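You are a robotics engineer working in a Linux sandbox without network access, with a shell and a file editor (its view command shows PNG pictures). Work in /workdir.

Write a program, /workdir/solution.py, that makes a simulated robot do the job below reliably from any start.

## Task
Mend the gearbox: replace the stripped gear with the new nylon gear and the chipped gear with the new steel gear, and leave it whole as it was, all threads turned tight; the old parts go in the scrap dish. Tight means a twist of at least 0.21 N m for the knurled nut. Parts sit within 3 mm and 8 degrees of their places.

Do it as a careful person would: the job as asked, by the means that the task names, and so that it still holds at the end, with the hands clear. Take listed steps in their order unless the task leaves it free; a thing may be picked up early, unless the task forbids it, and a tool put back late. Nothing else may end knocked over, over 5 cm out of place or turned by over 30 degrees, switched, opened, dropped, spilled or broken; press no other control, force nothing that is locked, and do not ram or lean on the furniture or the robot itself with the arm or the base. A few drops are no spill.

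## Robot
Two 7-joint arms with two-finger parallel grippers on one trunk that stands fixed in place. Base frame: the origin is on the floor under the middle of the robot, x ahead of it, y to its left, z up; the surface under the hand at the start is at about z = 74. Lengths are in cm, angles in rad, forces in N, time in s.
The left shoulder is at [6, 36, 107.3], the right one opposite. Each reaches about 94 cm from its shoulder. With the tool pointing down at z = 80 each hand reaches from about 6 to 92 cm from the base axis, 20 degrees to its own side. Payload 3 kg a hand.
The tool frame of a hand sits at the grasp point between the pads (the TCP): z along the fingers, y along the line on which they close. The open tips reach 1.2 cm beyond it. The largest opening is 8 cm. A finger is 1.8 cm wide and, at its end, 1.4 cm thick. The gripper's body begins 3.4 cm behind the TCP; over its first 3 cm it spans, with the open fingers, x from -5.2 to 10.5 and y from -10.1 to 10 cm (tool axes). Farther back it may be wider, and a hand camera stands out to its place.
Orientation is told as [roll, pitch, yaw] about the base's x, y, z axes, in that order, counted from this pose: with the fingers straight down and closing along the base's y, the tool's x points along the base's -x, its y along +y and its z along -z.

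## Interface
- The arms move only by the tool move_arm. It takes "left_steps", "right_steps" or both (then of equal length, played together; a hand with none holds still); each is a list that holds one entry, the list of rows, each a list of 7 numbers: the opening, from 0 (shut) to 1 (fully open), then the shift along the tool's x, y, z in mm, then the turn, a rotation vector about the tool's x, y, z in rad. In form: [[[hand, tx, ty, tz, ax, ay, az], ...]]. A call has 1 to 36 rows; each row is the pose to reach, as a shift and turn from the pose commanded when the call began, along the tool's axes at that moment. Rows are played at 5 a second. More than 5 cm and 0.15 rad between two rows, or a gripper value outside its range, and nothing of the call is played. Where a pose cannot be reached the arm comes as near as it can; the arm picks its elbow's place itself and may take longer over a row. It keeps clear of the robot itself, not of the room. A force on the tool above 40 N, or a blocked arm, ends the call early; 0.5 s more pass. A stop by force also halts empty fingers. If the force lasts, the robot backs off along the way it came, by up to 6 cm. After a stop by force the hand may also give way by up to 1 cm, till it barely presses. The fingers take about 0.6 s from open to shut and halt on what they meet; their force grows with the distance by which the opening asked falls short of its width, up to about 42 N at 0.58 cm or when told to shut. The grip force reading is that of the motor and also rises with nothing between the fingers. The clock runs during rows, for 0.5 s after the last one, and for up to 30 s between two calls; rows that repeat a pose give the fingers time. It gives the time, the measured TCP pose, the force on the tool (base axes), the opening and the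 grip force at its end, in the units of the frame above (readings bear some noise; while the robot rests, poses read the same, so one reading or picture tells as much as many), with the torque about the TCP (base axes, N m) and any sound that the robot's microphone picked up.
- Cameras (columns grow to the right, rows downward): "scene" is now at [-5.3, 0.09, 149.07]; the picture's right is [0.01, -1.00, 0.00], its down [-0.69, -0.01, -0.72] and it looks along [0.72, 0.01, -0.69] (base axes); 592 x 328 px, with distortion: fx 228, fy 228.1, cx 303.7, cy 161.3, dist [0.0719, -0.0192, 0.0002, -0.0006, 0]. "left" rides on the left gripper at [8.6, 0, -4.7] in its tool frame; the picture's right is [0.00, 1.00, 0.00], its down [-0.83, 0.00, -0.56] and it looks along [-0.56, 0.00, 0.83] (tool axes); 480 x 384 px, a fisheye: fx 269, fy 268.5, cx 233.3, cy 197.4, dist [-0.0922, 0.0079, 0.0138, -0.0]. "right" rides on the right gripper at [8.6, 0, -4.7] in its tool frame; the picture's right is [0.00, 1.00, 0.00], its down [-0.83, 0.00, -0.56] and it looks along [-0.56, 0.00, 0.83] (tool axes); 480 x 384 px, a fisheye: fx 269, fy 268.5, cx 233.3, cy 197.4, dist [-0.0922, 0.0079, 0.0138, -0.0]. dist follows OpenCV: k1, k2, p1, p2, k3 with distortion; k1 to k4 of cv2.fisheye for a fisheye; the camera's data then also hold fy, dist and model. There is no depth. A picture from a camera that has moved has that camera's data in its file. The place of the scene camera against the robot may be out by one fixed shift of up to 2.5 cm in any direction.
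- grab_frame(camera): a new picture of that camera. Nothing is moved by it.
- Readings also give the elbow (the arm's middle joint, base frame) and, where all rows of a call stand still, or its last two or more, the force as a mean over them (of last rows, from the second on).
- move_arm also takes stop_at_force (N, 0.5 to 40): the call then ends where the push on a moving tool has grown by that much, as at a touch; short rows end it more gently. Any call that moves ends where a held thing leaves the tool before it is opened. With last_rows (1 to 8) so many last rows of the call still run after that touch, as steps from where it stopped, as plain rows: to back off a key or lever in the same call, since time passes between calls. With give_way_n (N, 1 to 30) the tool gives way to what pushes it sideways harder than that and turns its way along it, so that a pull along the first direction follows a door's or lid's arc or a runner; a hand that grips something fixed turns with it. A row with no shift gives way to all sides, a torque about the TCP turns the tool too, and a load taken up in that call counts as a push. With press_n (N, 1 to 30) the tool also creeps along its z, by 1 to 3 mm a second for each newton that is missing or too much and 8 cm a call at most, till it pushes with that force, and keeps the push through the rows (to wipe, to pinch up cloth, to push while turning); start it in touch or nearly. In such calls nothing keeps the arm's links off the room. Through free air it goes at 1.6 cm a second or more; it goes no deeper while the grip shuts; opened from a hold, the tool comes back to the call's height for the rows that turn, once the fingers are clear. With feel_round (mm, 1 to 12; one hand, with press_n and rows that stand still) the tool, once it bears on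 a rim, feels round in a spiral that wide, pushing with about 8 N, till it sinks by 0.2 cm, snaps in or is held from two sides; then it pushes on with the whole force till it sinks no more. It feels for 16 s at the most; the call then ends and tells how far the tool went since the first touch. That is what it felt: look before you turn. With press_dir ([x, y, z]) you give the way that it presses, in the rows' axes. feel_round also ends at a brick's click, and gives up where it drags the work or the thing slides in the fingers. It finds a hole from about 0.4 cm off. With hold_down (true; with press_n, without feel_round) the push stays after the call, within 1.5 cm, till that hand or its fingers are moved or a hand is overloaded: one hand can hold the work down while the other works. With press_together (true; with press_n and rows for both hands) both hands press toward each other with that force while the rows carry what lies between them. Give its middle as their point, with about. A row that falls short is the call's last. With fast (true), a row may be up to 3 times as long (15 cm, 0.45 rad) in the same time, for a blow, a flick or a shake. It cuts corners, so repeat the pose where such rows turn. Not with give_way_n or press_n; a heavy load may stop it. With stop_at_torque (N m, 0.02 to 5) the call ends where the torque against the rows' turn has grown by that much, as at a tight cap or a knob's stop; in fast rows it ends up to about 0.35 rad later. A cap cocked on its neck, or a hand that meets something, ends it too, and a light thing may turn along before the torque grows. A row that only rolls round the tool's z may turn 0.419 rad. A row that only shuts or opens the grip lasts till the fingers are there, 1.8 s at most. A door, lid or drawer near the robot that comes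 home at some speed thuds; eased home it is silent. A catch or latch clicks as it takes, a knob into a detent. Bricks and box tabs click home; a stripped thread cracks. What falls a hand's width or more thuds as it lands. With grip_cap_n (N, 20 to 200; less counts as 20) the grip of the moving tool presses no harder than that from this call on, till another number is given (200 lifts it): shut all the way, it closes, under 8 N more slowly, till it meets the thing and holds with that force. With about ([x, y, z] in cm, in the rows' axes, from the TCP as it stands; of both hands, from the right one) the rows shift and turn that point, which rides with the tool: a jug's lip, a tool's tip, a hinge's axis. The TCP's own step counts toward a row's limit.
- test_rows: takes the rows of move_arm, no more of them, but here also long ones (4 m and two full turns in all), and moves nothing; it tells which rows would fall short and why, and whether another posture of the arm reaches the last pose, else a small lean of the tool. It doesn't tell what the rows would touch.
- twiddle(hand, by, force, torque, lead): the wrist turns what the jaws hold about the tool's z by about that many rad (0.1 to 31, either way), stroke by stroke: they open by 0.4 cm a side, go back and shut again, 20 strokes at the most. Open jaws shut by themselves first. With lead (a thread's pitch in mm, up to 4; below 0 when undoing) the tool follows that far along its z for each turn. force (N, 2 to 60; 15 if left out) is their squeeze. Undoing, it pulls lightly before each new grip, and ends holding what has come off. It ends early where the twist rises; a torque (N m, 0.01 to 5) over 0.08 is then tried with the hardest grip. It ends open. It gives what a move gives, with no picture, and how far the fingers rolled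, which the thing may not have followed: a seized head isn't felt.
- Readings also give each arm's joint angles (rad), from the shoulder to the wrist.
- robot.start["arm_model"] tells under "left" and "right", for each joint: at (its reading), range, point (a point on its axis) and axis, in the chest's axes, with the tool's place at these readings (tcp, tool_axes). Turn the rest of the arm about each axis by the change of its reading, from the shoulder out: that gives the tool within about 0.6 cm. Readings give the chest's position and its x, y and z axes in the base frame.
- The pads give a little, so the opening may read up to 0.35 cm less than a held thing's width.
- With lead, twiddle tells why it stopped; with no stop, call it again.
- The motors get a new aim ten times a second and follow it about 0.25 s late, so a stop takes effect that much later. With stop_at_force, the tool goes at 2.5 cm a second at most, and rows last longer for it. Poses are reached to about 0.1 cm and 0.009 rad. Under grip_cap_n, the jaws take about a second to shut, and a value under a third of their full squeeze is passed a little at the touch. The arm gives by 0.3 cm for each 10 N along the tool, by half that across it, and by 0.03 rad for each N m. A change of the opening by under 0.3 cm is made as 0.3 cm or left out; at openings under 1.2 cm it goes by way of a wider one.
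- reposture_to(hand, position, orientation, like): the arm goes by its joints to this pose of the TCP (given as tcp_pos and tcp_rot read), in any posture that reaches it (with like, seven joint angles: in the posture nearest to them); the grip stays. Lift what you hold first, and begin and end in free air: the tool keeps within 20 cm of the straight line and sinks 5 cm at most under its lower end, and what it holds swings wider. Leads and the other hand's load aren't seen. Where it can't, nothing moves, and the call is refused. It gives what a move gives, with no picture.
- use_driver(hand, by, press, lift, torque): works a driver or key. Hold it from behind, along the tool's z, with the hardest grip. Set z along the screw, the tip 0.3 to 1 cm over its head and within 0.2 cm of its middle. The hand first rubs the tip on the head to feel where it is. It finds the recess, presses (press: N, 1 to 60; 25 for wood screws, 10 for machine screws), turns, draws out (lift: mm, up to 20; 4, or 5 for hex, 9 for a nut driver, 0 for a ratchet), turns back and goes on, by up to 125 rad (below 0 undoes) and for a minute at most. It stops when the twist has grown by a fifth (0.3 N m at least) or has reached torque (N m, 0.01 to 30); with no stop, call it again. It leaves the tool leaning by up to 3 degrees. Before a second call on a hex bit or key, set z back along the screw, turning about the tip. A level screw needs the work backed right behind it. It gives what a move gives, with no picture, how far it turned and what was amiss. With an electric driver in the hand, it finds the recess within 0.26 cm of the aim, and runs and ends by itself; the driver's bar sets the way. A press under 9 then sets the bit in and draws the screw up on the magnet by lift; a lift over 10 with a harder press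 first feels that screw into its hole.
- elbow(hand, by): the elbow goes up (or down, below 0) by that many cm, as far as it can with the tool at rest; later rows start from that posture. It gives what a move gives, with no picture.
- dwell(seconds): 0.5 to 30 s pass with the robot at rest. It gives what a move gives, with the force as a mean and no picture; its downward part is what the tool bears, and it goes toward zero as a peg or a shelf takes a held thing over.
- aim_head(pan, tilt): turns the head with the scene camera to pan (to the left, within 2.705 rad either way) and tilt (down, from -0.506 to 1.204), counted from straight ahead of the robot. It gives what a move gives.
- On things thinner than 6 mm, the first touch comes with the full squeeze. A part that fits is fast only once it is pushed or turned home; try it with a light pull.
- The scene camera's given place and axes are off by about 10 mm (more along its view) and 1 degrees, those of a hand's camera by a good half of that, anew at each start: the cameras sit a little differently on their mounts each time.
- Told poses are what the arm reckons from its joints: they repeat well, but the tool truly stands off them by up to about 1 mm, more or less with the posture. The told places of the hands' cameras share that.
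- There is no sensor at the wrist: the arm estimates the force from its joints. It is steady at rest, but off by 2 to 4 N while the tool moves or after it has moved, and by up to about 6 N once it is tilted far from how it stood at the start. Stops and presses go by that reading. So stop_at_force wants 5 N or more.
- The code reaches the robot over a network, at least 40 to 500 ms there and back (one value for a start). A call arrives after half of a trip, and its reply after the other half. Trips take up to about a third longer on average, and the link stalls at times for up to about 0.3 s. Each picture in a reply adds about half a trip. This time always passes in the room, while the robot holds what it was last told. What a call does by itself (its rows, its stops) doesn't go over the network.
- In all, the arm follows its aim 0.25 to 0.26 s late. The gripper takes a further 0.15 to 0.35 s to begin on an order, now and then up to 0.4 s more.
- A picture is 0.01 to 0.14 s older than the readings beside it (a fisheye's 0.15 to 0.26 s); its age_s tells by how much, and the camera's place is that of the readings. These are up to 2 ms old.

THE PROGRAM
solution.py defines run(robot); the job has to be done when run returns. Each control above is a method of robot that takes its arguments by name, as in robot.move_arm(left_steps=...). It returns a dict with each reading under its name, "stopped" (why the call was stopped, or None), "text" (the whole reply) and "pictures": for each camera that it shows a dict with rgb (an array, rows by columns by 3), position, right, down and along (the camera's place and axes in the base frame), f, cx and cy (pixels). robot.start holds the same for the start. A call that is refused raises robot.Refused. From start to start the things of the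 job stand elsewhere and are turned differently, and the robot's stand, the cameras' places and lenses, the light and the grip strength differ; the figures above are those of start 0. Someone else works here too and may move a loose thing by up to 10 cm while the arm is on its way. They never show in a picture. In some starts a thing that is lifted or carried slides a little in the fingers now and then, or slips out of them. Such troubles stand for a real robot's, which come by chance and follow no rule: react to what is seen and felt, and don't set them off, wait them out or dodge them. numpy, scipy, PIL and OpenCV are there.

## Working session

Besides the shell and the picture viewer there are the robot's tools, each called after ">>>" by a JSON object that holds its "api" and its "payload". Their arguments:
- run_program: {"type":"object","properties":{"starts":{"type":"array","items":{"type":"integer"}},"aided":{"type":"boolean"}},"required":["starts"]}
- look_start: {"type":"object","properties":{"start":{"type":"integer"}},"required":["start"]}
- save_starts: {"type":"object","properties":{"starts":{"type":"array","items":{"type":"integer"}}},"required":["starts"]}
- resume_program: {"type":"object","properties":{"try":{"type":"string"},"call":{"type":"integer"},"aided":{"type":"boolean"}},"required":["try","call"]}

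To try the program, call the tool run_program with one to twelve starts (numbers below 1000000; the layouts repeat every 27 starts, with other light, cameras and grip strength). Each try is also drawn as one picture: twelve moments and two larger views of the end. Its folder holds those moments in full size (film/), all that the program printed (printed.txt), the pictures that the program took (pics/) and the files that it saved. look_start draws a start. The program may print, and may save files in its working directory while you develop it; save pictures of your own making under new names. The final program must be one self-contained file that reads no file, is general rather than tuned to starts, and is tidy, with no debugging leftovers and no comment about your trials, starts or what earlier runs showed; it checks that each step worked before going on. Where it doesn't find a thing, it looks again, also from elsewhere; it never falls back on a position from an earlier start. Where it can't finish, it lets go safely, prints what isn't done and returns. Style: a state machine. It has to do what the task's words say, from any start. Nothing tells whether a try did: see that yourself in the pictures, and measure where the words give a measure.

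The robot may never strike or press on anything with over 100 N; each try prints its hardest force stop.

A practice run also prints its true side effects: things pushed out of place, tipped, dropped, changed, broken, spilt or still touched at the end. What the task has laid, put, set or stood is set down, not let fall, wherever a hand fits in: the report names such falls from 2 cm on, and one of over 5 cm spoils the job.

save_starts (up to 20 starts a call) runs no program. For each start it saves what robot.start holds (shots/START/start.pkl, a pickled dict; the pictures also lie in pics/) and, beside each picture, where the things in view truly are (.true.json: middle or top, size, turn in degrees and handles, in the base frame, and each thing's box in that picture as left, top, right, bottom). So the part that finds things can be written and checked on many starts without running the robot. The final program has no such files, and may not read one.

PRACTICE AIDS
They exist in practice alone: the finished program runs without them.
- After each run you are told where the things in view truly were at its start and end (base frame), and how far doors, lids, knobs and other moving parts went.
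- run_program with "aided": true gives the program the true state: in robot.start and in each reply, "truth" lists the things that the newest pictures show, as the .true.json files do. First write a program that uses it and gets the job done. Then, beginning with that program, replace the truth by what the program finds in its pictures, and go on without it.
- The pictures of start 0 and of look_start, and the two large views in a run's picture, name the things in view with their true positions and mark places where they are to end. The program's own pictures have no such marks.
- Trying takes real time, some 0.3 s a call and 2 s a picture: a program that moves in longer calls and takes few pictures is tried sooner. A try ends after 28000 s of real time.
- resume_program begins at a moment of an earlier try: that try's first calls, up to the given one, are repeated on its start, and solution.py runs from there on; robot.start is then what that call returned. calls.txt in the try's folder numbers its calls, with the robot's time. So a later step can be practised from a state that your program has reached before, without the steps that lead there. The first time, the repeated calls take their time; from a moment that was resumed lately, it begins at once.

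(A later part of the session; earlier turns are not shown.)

```bash
cd /workdir && cat src/p3_hand.py src/p4_scene.py
```

```text
from p2_vision import *  #DEV

# ---------------------------------------------------------------- things

class Setback(Exception):
    """A step didn't go as meant; it may be tried again."""


class Thing:
    """Something in the room: where it was last seen and what carries it."""

    def __init__(self, name, shape, colour):
        self.name = name
        self.own_shape = shape
        self.colour = colour
        self.base = None  # the case, the dish or a hand; None on the table
        self.place = None  # the pose in the base's axes; None while it is missing
        self.astray = False  # it has slipped, toppled or wasn't where it should be, and hasn't been put right

    @property
    def shape(self):
        return self.own_shape

    @property
    def pose(self):
        return self.place if self.base is None else compose(self.base.pose, self.place)

    def rest_on(self, base, pose):
        self.base = base
        self.place = pose if base is None else compose(invert(base.pose), pose)


class Part(Thing):
    """A piece of the gearbox.

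    It is gripped hold above its foot, where it is width wide. seat is its place in
    the case, and it meets its pin with its foot entry above the table. Slid down the pin,
    it comes to a stop rest above its seat.
    """

    def __init__(self, name, shape, colour, hold, width, seat, entry, rest=0.0):
        super().__init__(name, shape, colour)
        self.hold = hold
        self.width = width
        self.seat = seat
        self.entry = entry
        self.rest = rest


# ---------------------------------------------------------------- hands

ROW_SHIFT = 3.0
ROW_TURN = 0.125
ROW_ROLL = 0.4
ROWS_PER_CALL = 24
FULL_OPENING = 8.0
FINGER_ROOM = 1.3
ARM_LENGTH = 71.8  # shoulder to wrist, stretched
WRIST_OFFSET = np.array([8.8, 20.7])  # from the TCP back and up to the wrist, fingers down
WRIST_RANGE = 1.75  # how far the yaw is turned off the bearing as a rule
WRIST_LIMIT = 2.2
ELBOW_SWAY = 7.0
# The gripper's body as one block, and as palm, front, camera, bracket and wrist.
BODY = Block(-2.65, 0.0, 7.85, 10.1, 3.0, 3.4, 6.4)
BODY_PIECES = [Block(0.0, 0.0, 2.1, 10.2, 0.5, 3.3, 10.4), Block(4.0, 0.0, 1.2, 1.8, 0.3, 4.3, 10.4),
               Block(-8.75, 0.0, 1.75, 1.7, 0.3, 3.4, 10.4), Block(-5.0, 0.0, 3.0, 1.7, 0.3, 6.5, 10.4),
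               disc(4.6, 10.4, 20.0)]


def steps_between(start, end, shift=ROW_SHIFT):
    """Poses on the straight way from start to end, one for each row."""
    change = end - start
    count = math.ceil(max(np.linalg.norm(change[:3]) / shift, np.linalg.norm(change[3:]) / ROW_TURN, 1))
    return [start + change * (k + 1) / count for k in range(count)]


def finger_blocks(gap):
    """The room that the fingers take up."""
    pieces = [(0.75, 0.75, -1.2), (1.6, 1.0, 0.3), (2.8, 1.8, 1.8)]
    return [Block(0.0, side * (gap / 2 + out), 1.0, half, 0.2, foot, BODY.foot)
            for side in (-1, 1) for out, half, foot in pieces]


class Hand:
    """One arm with its gripper and camera. Its yaw is counted on past a half turn, as the wrist is wound."""

    def __init__(self, robot, side):
        self.robot = robot
        self.side = side
        self.sign = 1 if side == "left" else -1
        self.shoulder = np.array([6.0, 36.0 * self.sign, 107.3])
        self.home = upright(35.0, 31.0 * self.sign, 104.0)
        self.camera = Camera()
        self.calibrated_on = set()
        self.load = None
        self.load_width = 0.0
        self.sighting_error = 0.0  # how much too high the camera sees the load
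        self.opening = FULL_OPENING
        self._read(robot.start)

    def _read(self, reply):
        joints = reply[self.side + "_joint angles"]
        wound = self.sign * (joints[6] - joints[0] - joints[2])
        self.pose = np.r_[reply[self.side + "_tcp_pos"], reply[self.side + "_tcp_rot"]]
        self.pose[5] = wound + wrap(self.pose[5] - wound)
        self.gap = reply[self.side + "_finger_gap"]
        self.twist = reply[self.side + "_ft_torque"][2]
        self.elbow = np.array(reply[self.side + "_elbow"])

    def _call(self, control, **arguments):
        try:
            reply = control(**arguments)
        except self.robot.Refused as refusal:
            raise Setback(f"the {self.side} arm refused a call: {refusal}") from None
        self._read(reply)
        return reply

    def stretch(self, pose):
        return float(apart(pose, self.shoulder))

    def bearing(self, pose):
        return math.atan2(pose[1] - self.shoulder[1], pose[0] - self.shoulder[0])

    def spare_reach(self, pose):
        x, y, z = to_local(pose, self.shoulder)
        return ARM_LENGTH - math.hypot(math.hypot(x, y) - WRIST_OFFSET[0], z - WRIST_OFFSET[1])

    def straighten_elbow(self):
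        """The elbow drifts sideways as the arm works; bring it back up, away from walls."""
        bearing = self.bearing(self.pose)
        if abs(to_local(upright(*self.shoulder, bearing), self.elbow)[1]) > ELBOW_SWAY:
            self._call(self.robot.elbow, hand=self.side, by=15)

    def pose_for(self, part_pose, yaw):
        """The hand's pose, at about that yaw, that puts its load at part_pose."""
        if is_round(self.load.shape):
            part_pose = upright(*part_pose[:3], yaw + self.load.place[5])
        pose = compose(part_pose, invert(self.load.place))
        pose[5] = yaw + wrap(pose[5] - yaw)
        return pose

    def _step_to(self, pose):
        """The shift (mm) and turn to a pose, along and about the tool's axes."""
        axes = turn_of(self.pose) @ FINGERS_DOWN
        turn = Rotation.from_matrix(axes.T @ turn_of(pose) @ FINGERS_DOWN)
        return [*(10 * (pose[:3] - self.pose[:3]) @ axes), *turn.as_rotvec()]

    def _rows(self, steps):
        rows = [[float(value) for value in (self.opening / FULL_OPENING, *step)] for step in steps]
        return {self.side + "_steps": [rows]}

    def reaches(self, waypoints):
        """Whether the arm could go through waypoints that lie within a half turn."""
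        poses = [pose for start, end in zip([self.pose] + waypoints, waypoints)
                 for pose in np.linspace(start, end, 5)[1:]]
        try:
            return "every row is in reach" in self.robot.test_rows(**self._rows(map(self._step_to, poses)))["text"]
        except self.robot.Refused:
            return False

    def play(self, poses, **options):
        """Go through poses, one to a row. Tells why it was stopped, or None."""
        for first in range(0, len(poses), ROWS_PER_CALL):
            stopped = self._move(map(self._step_to, poses[first:first + ROWS_PER_CALL]), **options)
            if stopped:
                return stopped
        return None

    def _move(self, steps, **options):
        stopped = self._call(self.robot.move_arm, **self._rows(steps), **options)["stopped"]
        part = self.load
        if part and self.gap < 0.4 * self.load_width:
            part.rest_on(None, upright(*part.pose[:2], TABLE, part.pose[5]))
            part.astray = True
            self.load = None
            raise Setback(f"the {part.name} slipped out of the fingers")
        return stopped

    def roll_to(self, yaw):
        """Turn quickly about the tool's own axis."""
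        angle = self.pose[5] - yaw
        angles = np.linspace(0.0, angle, math.ceil(abs(angle) / ROW_ROLL) + 1)
        self._move([[0, 0, 0, 0, 0, angle] for angle in angles])

    def follow(self, waypoints, shift=ROW_SHIFT):
        """Move through free air, straight from each waypoint to the next."""
        poses = [self.pose]
        for waypoint in waypoints:
            if np.abs(waypoint - poses[-1]).max() > 0.001:
                poses += steps_between(poses[-1], waypoint, shift)
        stopped = self.play(poses[1:] + poses[-1:])
        error = self.pose - poses[-1]
        if stopped or np.linalg.norm(error[:3]) > 1.0 or np.abs(error[3:]).max() > 0.1:
            raise Setback(f"the {self.side} hand didn't get to its aim: {stopped or 'out of reach'}")

    def settle(self, pose):
        """Go to a pose nearby and correct what the arm falls short."""
        for _ in range(3):
            self.follow([pose], shift=1.5)
            if apart(self.pose, pose) < 0.09:
                break

    def probe(self, pose, force):
        """Move slowly to a pose, or till the push grows by a force. Tells how far short it ended."""
        way = pose[:3] - self.pose[:3]
        self.play(steps_between(self.pose, pose, 0.3), stop_at_force=force)
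        return float((pose[:3] - self.pose[:3]) @ way / max(np.linalg.norm(way), 1e-6))

    def feel_down(self):
        """Press the load down, feeling round for its pin."""
        self.play([self.pose] * 3, press_n=8, feel_round=4)

    def wiggle_down(self, angle, force):
        """Press the load down, turning it to and fro."""
        swing = angle * np.sin(np.linspace(0.0, 2 * math.pi, 21))
        self.play([self.pose + upright(0, 0, 0, turn) for turn in swing], press_n=force)

    def set_opening(self, opening):
        self.opening = opening
        self.play([self.pose] * 3)

    def grip(self, part, width):
        """Shut the fingers on a part, and check that they hold it."""
        self.set_opening(0.0)
        if abs(self.gap - width) > 0.3 + 0.05 * width:
            part.astray = True
            raise Setback(f"the fingers missed the {part.name}")

    def take(self, part):
        self.load, self.load_width = part, self.gap
        part.rest_on(self, part.pose)

    def release(self, base, pose):
        """Let go of the load where it stands."""
        self.load.rest_on(base, pose)
        self.load = None
        self.back_off()

    def let_go(self):
        """Lower the load straight down till it touches, and leave it there."""
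        part = self.load
        self.probe(raised(self.pose, TABLE + 1.0 - self.pose[2]), force=6)
        part.astray = True
        self.release(None, upright(*part.pose[:2], TABLE, part.pose[5]))

    def back_off(self):
        """Open the fingers a little and draw them up."""
        self.set_opening(self.gap + FINGER_ROOM)
        self.follow([raised(self.pose, 4.0)])

    def picture(self):
        data = self.robot.grab_frame(camera=self.side)["pictures"][self.side]
        return Picture(data, self.camera, self.pose, self.gap)
from p3_hand import *  #DEV

# ---------------------------------------------------------------- the table and what is on it

WORK_CENTRE = np.array([62.0, 0.0])
WORK_RADIUS = 60.0
FRONT_EDGE = 34.0  # nearer than this, what isn't table is floor
SURE_SUPPORT = 0.65
LEAST_SUPPORT = 0.5


class Case(Thing):
    """The gear case, whose looks depend on what is fitted to it."""

    def __init__(self, cover, nut):
        super().__init__("gear case", OPEN_CASE, "grey or greasy")
        self.cover = cover
        self.nut = nut

    @property
    def shape(self):
        if self.cover.base is not self:
            return self.own_shape
        return closed_case(*(round(part.place[2], 1) for part in (self.cover, self.nut) if part.base is self))


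class Scene:
    """All that is known about the things and the free table between them."""

    def __init__(self):
        cluster = dict(hold=3.1, width=2.15, seat=upright(POST.x, POST.y, 3.0), entry=POST.top)
        wheel = dict(hold=3.25, width=2.15, seat=upright(0, 0, 4.7), entry=STUD.top)
        self.nut = Part("knurled nut", NUT, "gold", 1.5, 2.9, upright(0, 0, 9.8), STUD.top, rest=0.7)
        self.cover = Part("cover", COVER, "grey", 4.9, 3.55, upright(0, 0, 4.6), STUD.top)
        self.chipped = Part("chipped gear", WHEEL, "grey", **wheel)
        self.stripped = Part("stripped gear", CLUSTER, "gold", **cluster)
        self.nylon = Part("nylon gear", CLUSTER, "grey", **cluster)
        self.steel = Part("steel gear", WHEEL, "grey", **wheel)
        self.case = Case(self.cover, self.nut)
        self.dish = Thing("scrap dish", DISH, "blue")
        for part in (self.nut, self.cover, self.chipped, self.stripped):
            part.base, part.place = self.case, part.seat
        self.parts = [self.steel, self.nylon, self.cover, self.nut, self.chipped, self.stripped]
        self.things = [self.case, self.dish] + self.parts
        self.grid = square_grid(WORK_CENTRE, 80.0, 1.0)
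        self.bare = np.zeros(self.grid.shape[:2], bool)
        self.covered = np.zeros(self.grid.shape[:2], bool)

    def known(self, but=()):
        """The things whose places are known and that are in no hand."""
        return [thing for thing in self.things
                if thing not in but and not isinstance(thing.base, Hand) and thing.place is not None
                and (thing.base is None or thing.base.place is not None)]

    def skins(self, but=()):
        points = [to_base(thing.pose, skin_of(thing.shape)) for thing in self.known(but)]
        return np.vstack(points + [np.zeros((1, 3))])

    # -- finding things

    def spot(self, thing, pictures, centre, reach):
        """Look for a thing that stands on the table or in the dish. Tells whether it was found."""
        slack = 0.0 if pictures[0].camera.mount.any() else 1.0
        if is_round(thing.shape):
            yaws = [0.0]
        elif thing.place is None:
            yaws = np.arange(-24, 24) * math.pi / 24
        else:
            yaws = np.arange(-10, 11) * math.pi / 24 + thing.pose[5]
        best, best_merit = None, 0.0
        for picture in pictures:
            for score, guess in patches(thing.shape, thing.colour, picture, centre, reach, yaws):
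                if score < (0.6 if is_round(thing.shape) else 0.4) or self._taken(thing, guess):
                    continue
                guess[2] = self.floor_at(thing, guess)
                pose = fit_standing(thing.shape, guess, picture, 1.3, slack)
                backing = support(thing.shape, pose, picture)
                if backing > LEAST_SUPPORT and backing * score ** 2 > best_merit:
                    best, best_merit = upright(*pose[:2], guess[2], pose[5]), backing * score ** 2
        if best is not None:
            thing.rest_on(self.dish if best[2] > TABLE else None, best)
        return best is not None

    def track(self, thing, picture):
        """Bring a thing's place up to date from a close picture. Tells whether it was found."""
        slack = 0.0 if picture.camera.mount.any() else 1.0
        pose = fit_standing(thing.shape, thing.pose, picture, 1.0 + slack, slack)
        if support(thing.shape, pose, picture) > (LEAST_SUPPORT if apart(pose, thing.pose) < 0.4 else SURE_SUPPORT):
            thing.rest_on(thing.base, upright(*pose[:2], thing.pose[2], pose[5]))
            return True
        return self.spot(thing, [picture], thing.pose, 14.0)

    def rise_on_pin(self, part, picture, highest):
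        """How far above its seat a picture shows a part on its pin, or None if it doesn't."""
        rise, score = best_rise(part.shape, compose(self.case.pose, part.seat), picture, -0.15, highest)
        return rise if score > LEAST_SUPPORT else None

    def sightings(self, part, picture, centre, reach):
        """Points on the table where a picture shows a patch of the part's colour that is no other thing."""
        others = [hull for thing in self.known(but=[part]) for hull in hulls_of(thing.shape, thing.pose)]
        strange = picture.colours[part.colour] * picture.valid * (1 - picture.silhouette(others, border=4))
        seen = sample(strange, picture.project(at_height(self.grid, TABLE + 1.2)))
        size = part.shape.blocks[0].half_y
        inner, outer = (cv2.GaussianBlur(seen, (0, 0), spread * size) for spread in (0.55, 1.6))
        scores = (inner - outer) * (apart(self.grid, centre) < reach) * (self.grid[..., 0] > FRONT_EDGE)
        scores *= self.room_from_walls(self.grid) > 1.0
        return [point for score, point in peaks(scores[None], self.grid, [0.0], 2.0 * size) if score > 0.2]

    def perches(self, part, centre, reach):
        """Points within reach of a centre on which a part could lie: on the table or on other things."""
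        skins = self.skins(but=[part])
        grid = square_grid(centre, reach, 4.4)
        points = []
        for point in grid[(apart(grid, centre) <= reach) & ((self.room_from_walls(grid) > 0.0) | (not reach))]:
            highest = skins[apart(skins, point) < part.shape.blocks[0].half_y, 2].max(initial=TABLE)
            points += [upright(*point, z) for z in np.arange(TABLE, highest + 1.0, 2.2)]
        return points

    def _taken(self, thing, pose):
        """Whether a pose lies within another thing of the same colour."""
        others = [other for other in self.known(but=[thing]) if thing.colour in other.colour]
        return any(plan_distance(block, point) < 0 and point[2] < block.top
                   for other in others for point in [to_local(other.pose, pose[:3])]
                   for block in other.shape.blocks + other.shape.bulk)

    def in_dish(self, point):
        return self.dish.place is not None and plan_distance(DISH.blocks[0], to_local(self.dish.pose, point[:3])) < -1.0

    def floor_at(self, thing, pose):
        return TABLE + DISH.floor * (isinstance(thing, Part) and self.in_dish(pose))

    # -- free room

    def map_table(self, picture):
        """Note where a picture shows bare table, and where things that aren't the job's."""
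        pixels = picture.project(at_height(self.grid, TABLE))
        own = picture.silhouette([to_base(thing.pose, skin_of(thing.shape)) for thing in self.known()], border=8)
        self.bare |= sample(picture.colours["wood"] * picture.valid, pixels) > 0.8
        self.covered |= sample(picture.colours["grey"] * picture.valid * (1 - own), pixels) > 0.8
        self.covered &= self.grid[..., 0] > FRONT_EDGE

    def _distance_map(self, blocked):
        free, blocked = (cv2.distanceTransform(mask.astype(np.uint8), cv2.DIST_L2, 5) for mask in (~blocked, blocked))
        return free - blocked

    def room_from_walls(self, points):
        """How far points lie from walls and other tall things, and from what these hide, seen from above."""
        tall = cv2.morphologyEx((self.covered & ~self.bare).astype(np.uint8), cv2.MORPH_OPEN, np.ones((5, 5)))
        return sample(self._distance_map(tall > 0), (points[..., :2] - self.grid[0, 0])[..., ::-1])

    def leeway(self, pose):
        """How far a gripper's body stays from tall things."""
        return float(self.room_from_walls(to_base(pose, hull_of(BODY))).min())

    def room_on_table(self, but):
        """For each grid point, the distance to the nearest thing or edge of the table."""
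        blocked = ~self.bare
        cells = np.rint(self.skins(but)[:, :2] - self.grid[0, 0]).astype(int).clip(0, len(blocked) - 1)
        blocked[cells[:, 0], cells[:, 1]] = True
        return self._distance_map(blocked)


def clear_height(blocks, pose, skins, margin):
    """The least z at which blocks that ride with an upright pose pass over all the skins."""
    local = to_local(upright(*pose[:2], 0.0, pose[5]), skins)
    return max(local[plan_distance(block, local) < margin, 2].max(initial=TABLE) - block.foot for block in blocks)


def fouls(blocks, pose, skins, margin):
    """Whether blocks that ride with any pose, or what lies behind them, come within a margin of the skins."""
    local = to_local(pose, skins)
    return any(((plan_distance(block, local) < margin) & (local[:, 2] > block.foot - margin)).any() for block in blocks)


def carried_blocks(hand):
    """The room that a hand takes up with its load."""
    blocks = [BODY] + finger_blocks(max(hand.gap, hand.opening))
    if hand.load:
        points = to_base(hand.load.place, skin_of(hand.load.shape))
        blocks.append(disc(np.linalg.norm(points[:, :2], axis=1).max(), points[:, 2].min(), 0.0))
    return blocks
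```

```bash
cd /workdir && sed -n 1,400p src/p5_job.py
```

```text
from p4_scene import *  #DEV

# ---------------------------------------------------------------- handling

EASY_STRETCH = 77.5
LOOK_HEIGHT = 10.0
YAWS = np.linspace(-WRIST_RANGE, WRIST_RANGE, 41)
# Far views: x, y (towards the hand's own side), z and yaw.
FAR_VIEWS = [(54, 22, 114, 0.0), (62, 4, 112, -0.4), (42, 26, 110, 0.3), (66, 26, 110, 0.0)]
# Views for calibrating a camera: height over the grip and turn off the bearing.
NEAR_VIEWS = [(13.0, 0.0), (9.0, 0.9), (9.0, -0.9), (4.5, 0.0)]
LEAST_SCORE = 0.4
LEAST_LYING_SCORE = 0.57
UPRIGHT_TILT = 0.25
# With the TCP LEANING_HOLD above the table, the hand can pitch from BACK_LEAN to SET_LEAN.
LEANING_HOLD = 1.7
BACK_LEAN = -0.43
SET_LEAN = 0.93
MOST_LEAN = 0.8
LEANING_HEIGHT = 6.5

# The hand's pose, the part's width between the pads, the pitch at which to set it down and its tilt then.
Grip = namedtuple("Grip", "pose width lean tilt")


def grips_on(part):
    """Ways to grip a part as it lies: across one of its discs, or by a disc's faces at its edge."""
    grips = []
    for block in (block for block in part.shape.blocks if block.half_x == block.radius):
        middle = to_base(part.pose, [0.0, 0.0, (block.foot + block.top) / 2])
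        ways = [(0.0, pitch, back, 2 * block.radius)
                for pitch in np.arange(-24, 24) * math.pi / 24 for back in (0.0, 0.4, 0.8)]
        ways += [(side * math.pi / 2, 0.0, block.radius + 0.3, block.top - block.foot) for side in (-1, 1)]
        for (roll, pitch, back, width), spin in product(ways, np.arange(24) * math.pi / 12):
            turn = turn_of(part.pose) @ turn_of([0.0, 0.0, 0.0, roll, pitch, spin])
            if turn[2, 2] > math.cos(MOST_LEAN):
                lean = np.clip(pitch, BACK_LEAN, SET_LEAN)
                pose = np.r_[middle + back * turn[:, 2], Rotation.from_matrix(turn).as_euler("xyz")]
                grips.append(Grip(pose, width, lean, abs(pitch - lean) + 2 * abs(roll)))
    return grips


class Handler:
    """Looks at things, picks them up and puts them down, with whichever hand reaches."""

    def __init__(self, robot, scene):
        self.scene = scene
        self.hands = [Hand(robot, "left"), Hand(robot, "right")]

    # -- moving about

    def travel(self, hand, aim):
        """Go to a pose, passing low over what lies between."""
        way = [hand.pose] + steps_between(hand.pose, aim, 2.5)
        blocks, skins = carried_blocks(hand), self.scene.skins()
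        lowest = TABLE + 3.0 - min(block.foot for block in blocks) if hand.load else TABLE + 14.5
        heights = np.array([max(clear_height(blocks, pose, skins, 4.0) + 1.5, lowest) for pose in way])
        heights[[0, -1]] = np.maximum(heights[[0, -1]], [hand.pose[2], aim[2]])
        rows = np.arange(len(way))
        heights = (heights - 1.5 * np.abs(rows[:, None] - rows)).max(1)
        hand.follow([raised(pose, z - pose[2]) for pose, z in zip(way, heights)] + [aim])
        if aim[2] > TABLE + 15.0:
            hand.straighten_elbow()

    def go_home(self, hand):
        if np.abs(hand.pose - hand.home).max() > 1.0:
            self.travel(hand, hand.home)

    def use(self, hand):
        """Get the other hand out of the way."""
        for other in self.hands:
            if other is not hand:
                self.go_home(other)
        return hand

    def nearest_hand(self, *poses):
        return min(self.hands, key=lambda hand: max(hand.stretch(pose) for pose in poses))

    def serves(self, hand, pose, slack=0.0):
        return hand.stretch(pose) <= max(EASY_STRETCH, self.nearest_hand(pose).stretch(pose)) + slack

    def viewpoint(self, hand, point, height, yaw):
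        """A pose over a point, drawn back and raised as far as reach and other things ask."""
        pose = upright(*point[:2], point[2] + height, yaw)
        back = upright(*(hand.shoulder[:2] * [1.0, 0.7] - pose[:2]), 0.0)
        back /= np.linalg.norm(back)

        def cost(view):
            return (100.0 * max(0.0, 0.7 - hand.spare_reach(view)) + 5.0 * max(0.0, -1.0 - self.scene.leeway(view))
                    + apart(view, pose))

        view = min((pose + back * k for k in np.arange(0.0, 30.0, 0.5)), key=cost)
        view[2] = max(view[2], clear_height([BODY] + finger_blocks(FULL_OPENING), view, self.scene.skins(), 1.5) + 1.5)
        return view

    # -- looking

    def far_pictures(self, view):
        """Pictures of the table from a far view and from home, by each empty hand."""
        x, y, z, yaw = view
        pictures = []
        for hand in self.hands:
            if not hand.load:
                for pose in (upright(x, y * hand.sign, z, yaw * hand.sign), hand.home):
                    self.travel(self.use(hand), pose)
                    pictures.append(hand.picture())
        return pictures

    def survey(self, things):
        """Look over the table from one place after another till the things are found."""
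        missing = list(things)
        for view in FAR_VIEWS:
            pictures = self.far_pictures(view)
            missing = [thing for thing in missing if not self.scene.spot(thing, pictures, WORK_CENTRE, WORK_RADIUS)]
            if not missing:
                for picture in pictures:
                    self.scene.map_table(picture)
                return
        raise Setback("can't find the " + " and the ".join(thing.name for thing in missing))

    def grip_point(self, thing):
        """The point of a thing over which a hand hovers to look at it."""
        height = thing.hold if isinstance(thing, Part) else height_of(thing.shape)
        return raised(thing.pose, height)

    def clear_picture(self, hand):
        picture = hand.picture()
        if hand.load:
            self.measure_grip(hand, picture)
            picture.hide(hand.load.shape, hand.load.pose, border=5)
        return picture

    def view(self, hand, thing, height, yaw=None):
        """A picture from above a thing."""
        yaw = hand.bearing(thing.pose) if yaw is None else yaw
        self.travel(hand, self.viewpoint(hand, self.grip_point(thing), height, yaw))
        return self.clear_picture(hand)

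    def look_at(self, hand, thing, yaw=None, height=LOOK_HEIGHT):
        """Find a thing's exact place from close above it; gives the picture."""
        for _ in range(4):
            before = thing.pose
            picture = self.view(hand, thing, height, yaw)
            if not self.scene.track(thing, picture):
                self.look_round(hand, thing)
            elif not hand.load and not hand.calibrated_on & {thing, self.scene.case} and (
                    thing is self.scene.case or not hand.calibrated_on):
                self.calibrate_on(hand, thing)
            elif apart(before, thing.pose) < 1.5:
                return picture
            if not self.serves(hand, thing.pose, slack=1.5) and thing is not self.scene.dish:
                raise Setback(f"the {thing.name} has moved out of reach")
        raise Setback(f"can't get a steady look at the {thing.name}")

    def look_round(self, hand, thing):
        """Look for a thing that isn't where it was, first from higher up."""
        for forward, turn in ((5.0, 0.0), (0.0, 0.8), (0.0, -0.8)):
            point = upright(*thing.pose[:2], TABLE) + upright(forward, 0.0, 0.0)
            self.travel(hand, self.viewpoint(hand, point, 30.0, hand.bearing(point) + turn))
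            if self.scene.spot(thing, [self.clear_picture(hand)], thing.pose, 22.0):
                return
        self.survey([thing])
        self.use(hand)

    def keen_hand(self, point):
        """A hand that reaches a point, with its camera calibrated and its fingers out of the view."""
        able = [hand for hand in self.hands if self.serves(hand, point)]
        hand = self.use(min(able, key=lambda hand: (not hand.calibrated_on, hand.stretch(point))))
        hand.opening = FULL_OPENING
        if not hand.calibrated_on:
            standing = [thing for thing in self.scene.known() if thing.base is None and not thing.astray]
            self.look_at(hand, min(standing, key=lambda thing: hand.stretch(thing.pose)))
        return hand

    def views_of(self, point, height):
        """Pictures of a point on the table from three sides."""
        for turn in (0.0, 0.9, -0.9):
            hand = self.keen_hand(point)
            self.travel(hand, self.viewpoint(hand, upright(*point[:2], TABLE), height, hand.bearing(point) + turn))
            yield hand.picture()

    def find_astray(self, part):
        """See where and how a part has come to lie: on its pin, nearby, on another thing or farther off."""
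        scene = self.scene
        last, seat = part.pose, compose(scene.case.pose, part.seat)
        pictures = []
        for picture in self.views_of(last, 20.0):
            pictures.append(picture)
            rise = scene.rise_on_pin(part, picture, part.entry - part.seat[2]) if apart(last, seat) < 5.0 else None
            if rise is not None:
                part.rest_on(scene.case, raised(seat, rise))
                return
        if not (self.follow_up(part, pictures, last, 16.0) or self.examine(part, last, 9.0)
                or self.follow_up(part, list(self.views_of(last, 34.0)) + self.far_pictures(FAR_VIEWS[0]), last, 50.0)):
            raise Setback(f"can't find the {part.name}")

    def follow_up(self, part, pictures, centre, reach):
        """Examine each place where the pictures hint at a part. Tells whether it was found."""
        points = []
        for picture in pictures:
            points += [point for point in self.scene.sightings(part, picture, centre, reach)
                       if all(apart(point, other) > 3.0 for other in points)]
        points.sort(key=lambda point: apart(point, centre))
        return any(self.examine(part, point, 0.0 if is_round(part.shape) else 5.0) for point in points[:5])

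    def examine(self, part, point, reach):
        """Look from three sides for a part that lies in any way within reach of a point. Tells whether it is there."""
        scene = self.scene
        points = scene.perches(part, point, reach)
        pictures = list(self.views_of(point, 12.0 if is_round(part.shape) and not reach else 20.0))
        if is_round(part.shape):
            score, pose = fit_lying(all_round(part.shape), part.colour, points, pictures, math.pi)
        else:
            points = [raised(point, BOSS.blocks[0].foot) for point in points]
            score, pose = fit_lying(BOSS, part.colour, points, pictures, math.pi / 3)
            pose = compose(pose, upright(0, 0, 0, part.pose[5] - pose[5]))
        if score < LEAST_LYING_SCORE:
            return False
        hub = to_base(pose, hub_of(part.shape if is_round(part.shape) else BOSS))
        part.rest_on(scene.dish if scene.in_dish(hub) else None, pose)
        if reach:
            return self.examine(part, hub, 0.0)
        floor = scene.floor_at(part, hub)
        if tilt_of(pose) < UPRIGHT_TILT and abs(pose[2] - floor) < 0.7:
            part.rest_on(part.base, upright(*pose[:2], floor, pose[5]))
            return is_round(part.shape) or scene.spot(part, pictures, pose, 5.0)
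        return True

    def calibrate_on(self, hand, thing):
        """Learn how a camera sits on its mount by looking at a thing from several sides."""
        pictures = []
        for height, turn in NEAR_VIEWS:
            self.travel(hand, self.viewpoint(hand, self.grip_point(thing), height, hand.bearing(thing.pose) + turn))
            pictures.append(hand.picture())
        mount = hand.camera.mount
        pose = calibrate(thing.shape, thing.pose, pictures)
        if min(support(thing.shape, pose, picture) for picture in pictures) < LEAST_SUPPORT:
            hand.camera.mount = mount
            return
        thing.rest_on(thing.base, upright(*pose[:2], thing.pose[2], pose[5]))
        hand.calibrated_on.add(thing)

    def measure_grip(self, hand, picture):
        """Notice if the load has slid down between the fingers."""
        part = hand.load
        rise, score = best_rise(part.shape, raised(part.pose, hand.sighting_error), picture, -1.5, 0.8)
        if abs(rise) > 0.17 and score > LEAST_SCORE:
            part.place = raised(part.place, rise)

    # -- choosing how and where

    def choose_yaw(self, hand, part, pose, base):
        """The yaw at which a hand best gets at a part that is, or is to be, at a pose."""
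        scene = self.scene
        skins = scene.skins(but=[part])
        blocks = [BODY] + finger_blocks(part.width + FINGER_ROOM)

        def cost(yaw):
            grasp = upright(*pose[:2], pose[2] + part.hold, yaw)
            total = abs(yaw - hand.bearing(pose)) + 0.5 * max(0.0, 3.0 - scene.leeway(grasp))
            across = abs(wrap(yaw - scene.case.pose[5]))
            if part is scene.cover:
                total += 3.0 * abs(math.cos(yaw - pose[5])) + 10.0 * (abs(
                    wrap(yaw + scene.case.pose[5] - pose[5] - hand.bearing(scene.case.pose))) > WRIST_RANGE - 0.1)
            elif base is scene.case and part is not scene.nut:
                # Only at these angles do the finger links and the palm pass the stud and the other gear.
                total += 100.0 * (abs(across - math.pi / 4) > 0.15 and across < 2.4)
            if base is not scene.case:
                total += sum(weight * (clear_height(blocks, grasp, skins, margin) > grasp[2] - 0.3)
                             for margin, weight in ((0.0, 100.0), (0.5, 3.0), (1.5, 1.0)))
            return total

        return min(hand.bearing(pose) + YAWS, key=cost)

    def free_spot(self, part, hands, towards=None, room=None, within=True):
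        """A place on the table for a part, near to it and in easy reach of the hands."""
        scene = self.scene
        block = part.shape.blocks[0]
        radius = math.hypot(block.half_x, block.half_y)
        room = room or 9.0 + 0.4 * radius
        free = scene.room_on_table(but=[part])
        cost = apart(scene.grid, part.pose) + 8.0 * np.maximum(0.0, room - free) + 1000.0 * (free < radius + 1.5)
        cost += 100.0 * np.logical_not(within)
        if towards is not None:
            cost += apart(scene.grid, towards)
        for hand in self.hands:
            if hand in hands:
                stretch = apart(scene.grid, hand.shoulder)
                cost += 8.0 * (np.maximum(0.0, stretch - 68.0) + np.maximum(0.0, 38.0 - stretch))
            if hands != [hand]:
                cost += 8.0 * np.maximum(0.0, 30.0 - apart(scene.grid, hand.home))
        for other in scene.known(but=[part]):
            if other.base is None and other is not scene.dish:
                cost += 8.0 * np.maximum(0.0, 13.0 - apart(scene.grid, other.pose))
        centre = upright(*scene.grid.reshape(-1, 2)[cost.argmin()], TABLE, part.pose[5])
        return compose(centre, upright(-block.x, -block.y, 0.0))

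    def dish_spot(self, hand, part):
        """A place on the dish's floor that is clear of its walls and of what lies in it."""
        dish = self.scene.dish
        grid = at_height(square_grid((0, 0), 8.0, 0.25).reshape(-1, 2), DISH.floor)
        room = -plan_distance(DISH.blocks[0], grid) - 0.3
        others = [other for other in self.scene.known(but=[part]) if other.base is dish]
        for other in others:
            room = np.minimum(room, apart(grid, other.place) - other.shape.blocks[0].radius)
        points = to_base(dish.pose, grid)
        merit = 10.0 * np.minimum(room - part.shape.blocks[0].radius, 1.1) - 0.05 * apart(points, hand.shoulder)
        if not others:
            merit += np.abs(grid[:, 1]) - np.abs(grid[:, 0])
        return upright(*points[merit.argmax()])

    # -- picking and placing

    def reach_for(self, hand, part):
        """Bring the open fingers round a part."""
        scene = self.scene
        landmark = scene.case if part.base is scene.case else part
        hand.opening = FULL_OPENING
        self.look_at(hand, landmark, self.choose_yaw(hand, part, part.pose, part.base))
        grasp = upright(*self.grip_point(part)[:3], self.choose_yaw(hand, part, part.pose, part.base))
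        if hand.spare_reach(grasp) < 0.0:
            raise Setback(f"the {part.name} is out of reach")
        hand.opening = part.width + FINGER_ROOM
        self.travel(hand, raised(grasp, 4.0))
        hand.settle(raised(grasp, height_of(part.shape) - part.hold + 2.0))
        self.close_in(hand, part, grasp)

    def close_in(self, hand, part, grasp):
        if hand.probe(grasp, force=8) > 0.35:
            part.astray = True
            raise Setback(f"something is in the way at the {part.name}")

    def pick(self, hand, part):
        self.reach_for(hand, part)
        hand.grip(part, part.width)
        self.lift(hand, part)

    def lift(self, hand, part):
        """Draw a part that the fingers hold straight up, off its pin if it is on one."""
        on_pin = part.base is self.scene.case
        hand.take(part)
        part.place[1] = 0.0
        rise, _ = best_rise(part.shape, part.pose, hand.picture(), -1.5, 0.5)
        hand.sighting_error = rise if abs(rise) < 0.3 else 0.0
        self.draw_off(hand, on_pin)

    def draw_off(self, hand, on_pin=True):
        part = hand.load
        rise = max(1.5, on_pin * (TABLE + part.entry + 0.5 - part.pose[2]))
        if hand.probe(raised(hand.pose, rise), force=25) > 0.8:
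            raise Setback(f"the {part.name} is stuck")

    def set_down(self, hand, pose, base):
        """Stand the load on the table or in the dish."""
        part = hand.load
        yaw = self.carrying_yaw(hand, pose, base)
        self.travel(hand, hand.pose_for(raised(pose, 3.0), yaw))
        self.measure_grip(hand, hand.picture())
        hand.settle(hand.pose_for(raised(pose, 1.0), yaw))
        hand.probe(hand.pose_for(raised(pose, -1.0), yaw), force=6)
        if part.pose[2] > pose[2] + 0.8:
            raise Setback(f"something is in the way under the {part.name}")
        hand.release(base, upright(*part.pose[:2], pose[2], part.pose[5]))

    def carrying_yaw(self, hand, pose, base):
        if is_round(hand.load.shape):
            return self.choose_yaw(hand, hand.load, pose, base)
        bearing = hand.bearing(pose)
        return bearing + wrap(pose[5] - hand.load.place[5] - bearing)

    def thread_on(self, hand):
        """Slide the load down its pin; tells how far it stays above its seat."""
        part, case = hand.load, self.scene.case
        yaw = self.carrying_yaw(hand, compose(case.pose, part.seat), case)
        self.look_at(hand, case, yaw, height=STUD.top + 2.5 - part.place[2] - height_of(case.shape))
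        seat = compose(case.pose, part.seat)
        yaw = self.carrying_yaw(hand, seat, case)
        self.travel(hand, hand.pose_for(raised(seat, STUD.top + 1.5 - part.seat[2]), yaw))
        hand.settle(hand.pose_for(raised(seat, part.entry + 0.6 - part.seat[2]), yaw))
        for attempt in range(4):
            proud = part.pose[2] - seat[2]
            if attempt == 0:
                hand.probe(raised(hand.pose, -proud - 0.8), force=7)
            elif part.pose[2] > TABLE + part.entry - 0.3:
                hand.feel_down()
            else:
                hand.wiggle_down(0.05 if part is self.scene.cover else 0.15, 8 * attempt)
            if part.pose[2] - seat[2] < part.rest + 0.2:
                break
        return part.pose[2] - seat[2] - part.rest

    def rescue(self, part):
        """Carry a fallen part to a free spot, turning it as far towards upright as the hand can lean."""
        hand = self.keen_hand(part.pose)
        grip = self.choose_grip(hand, part)
        hand.opening = min(grip.width + FINGER_ROOM + 0.3, FULL_OPENING)
        before = compose(grip.pose, upright(0.0, 0.0, 3.0))
        before[3:] = grip.pose[3:]
        above = self.lean_over(hand, before)
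        self.close_in(hand, part, before)
```

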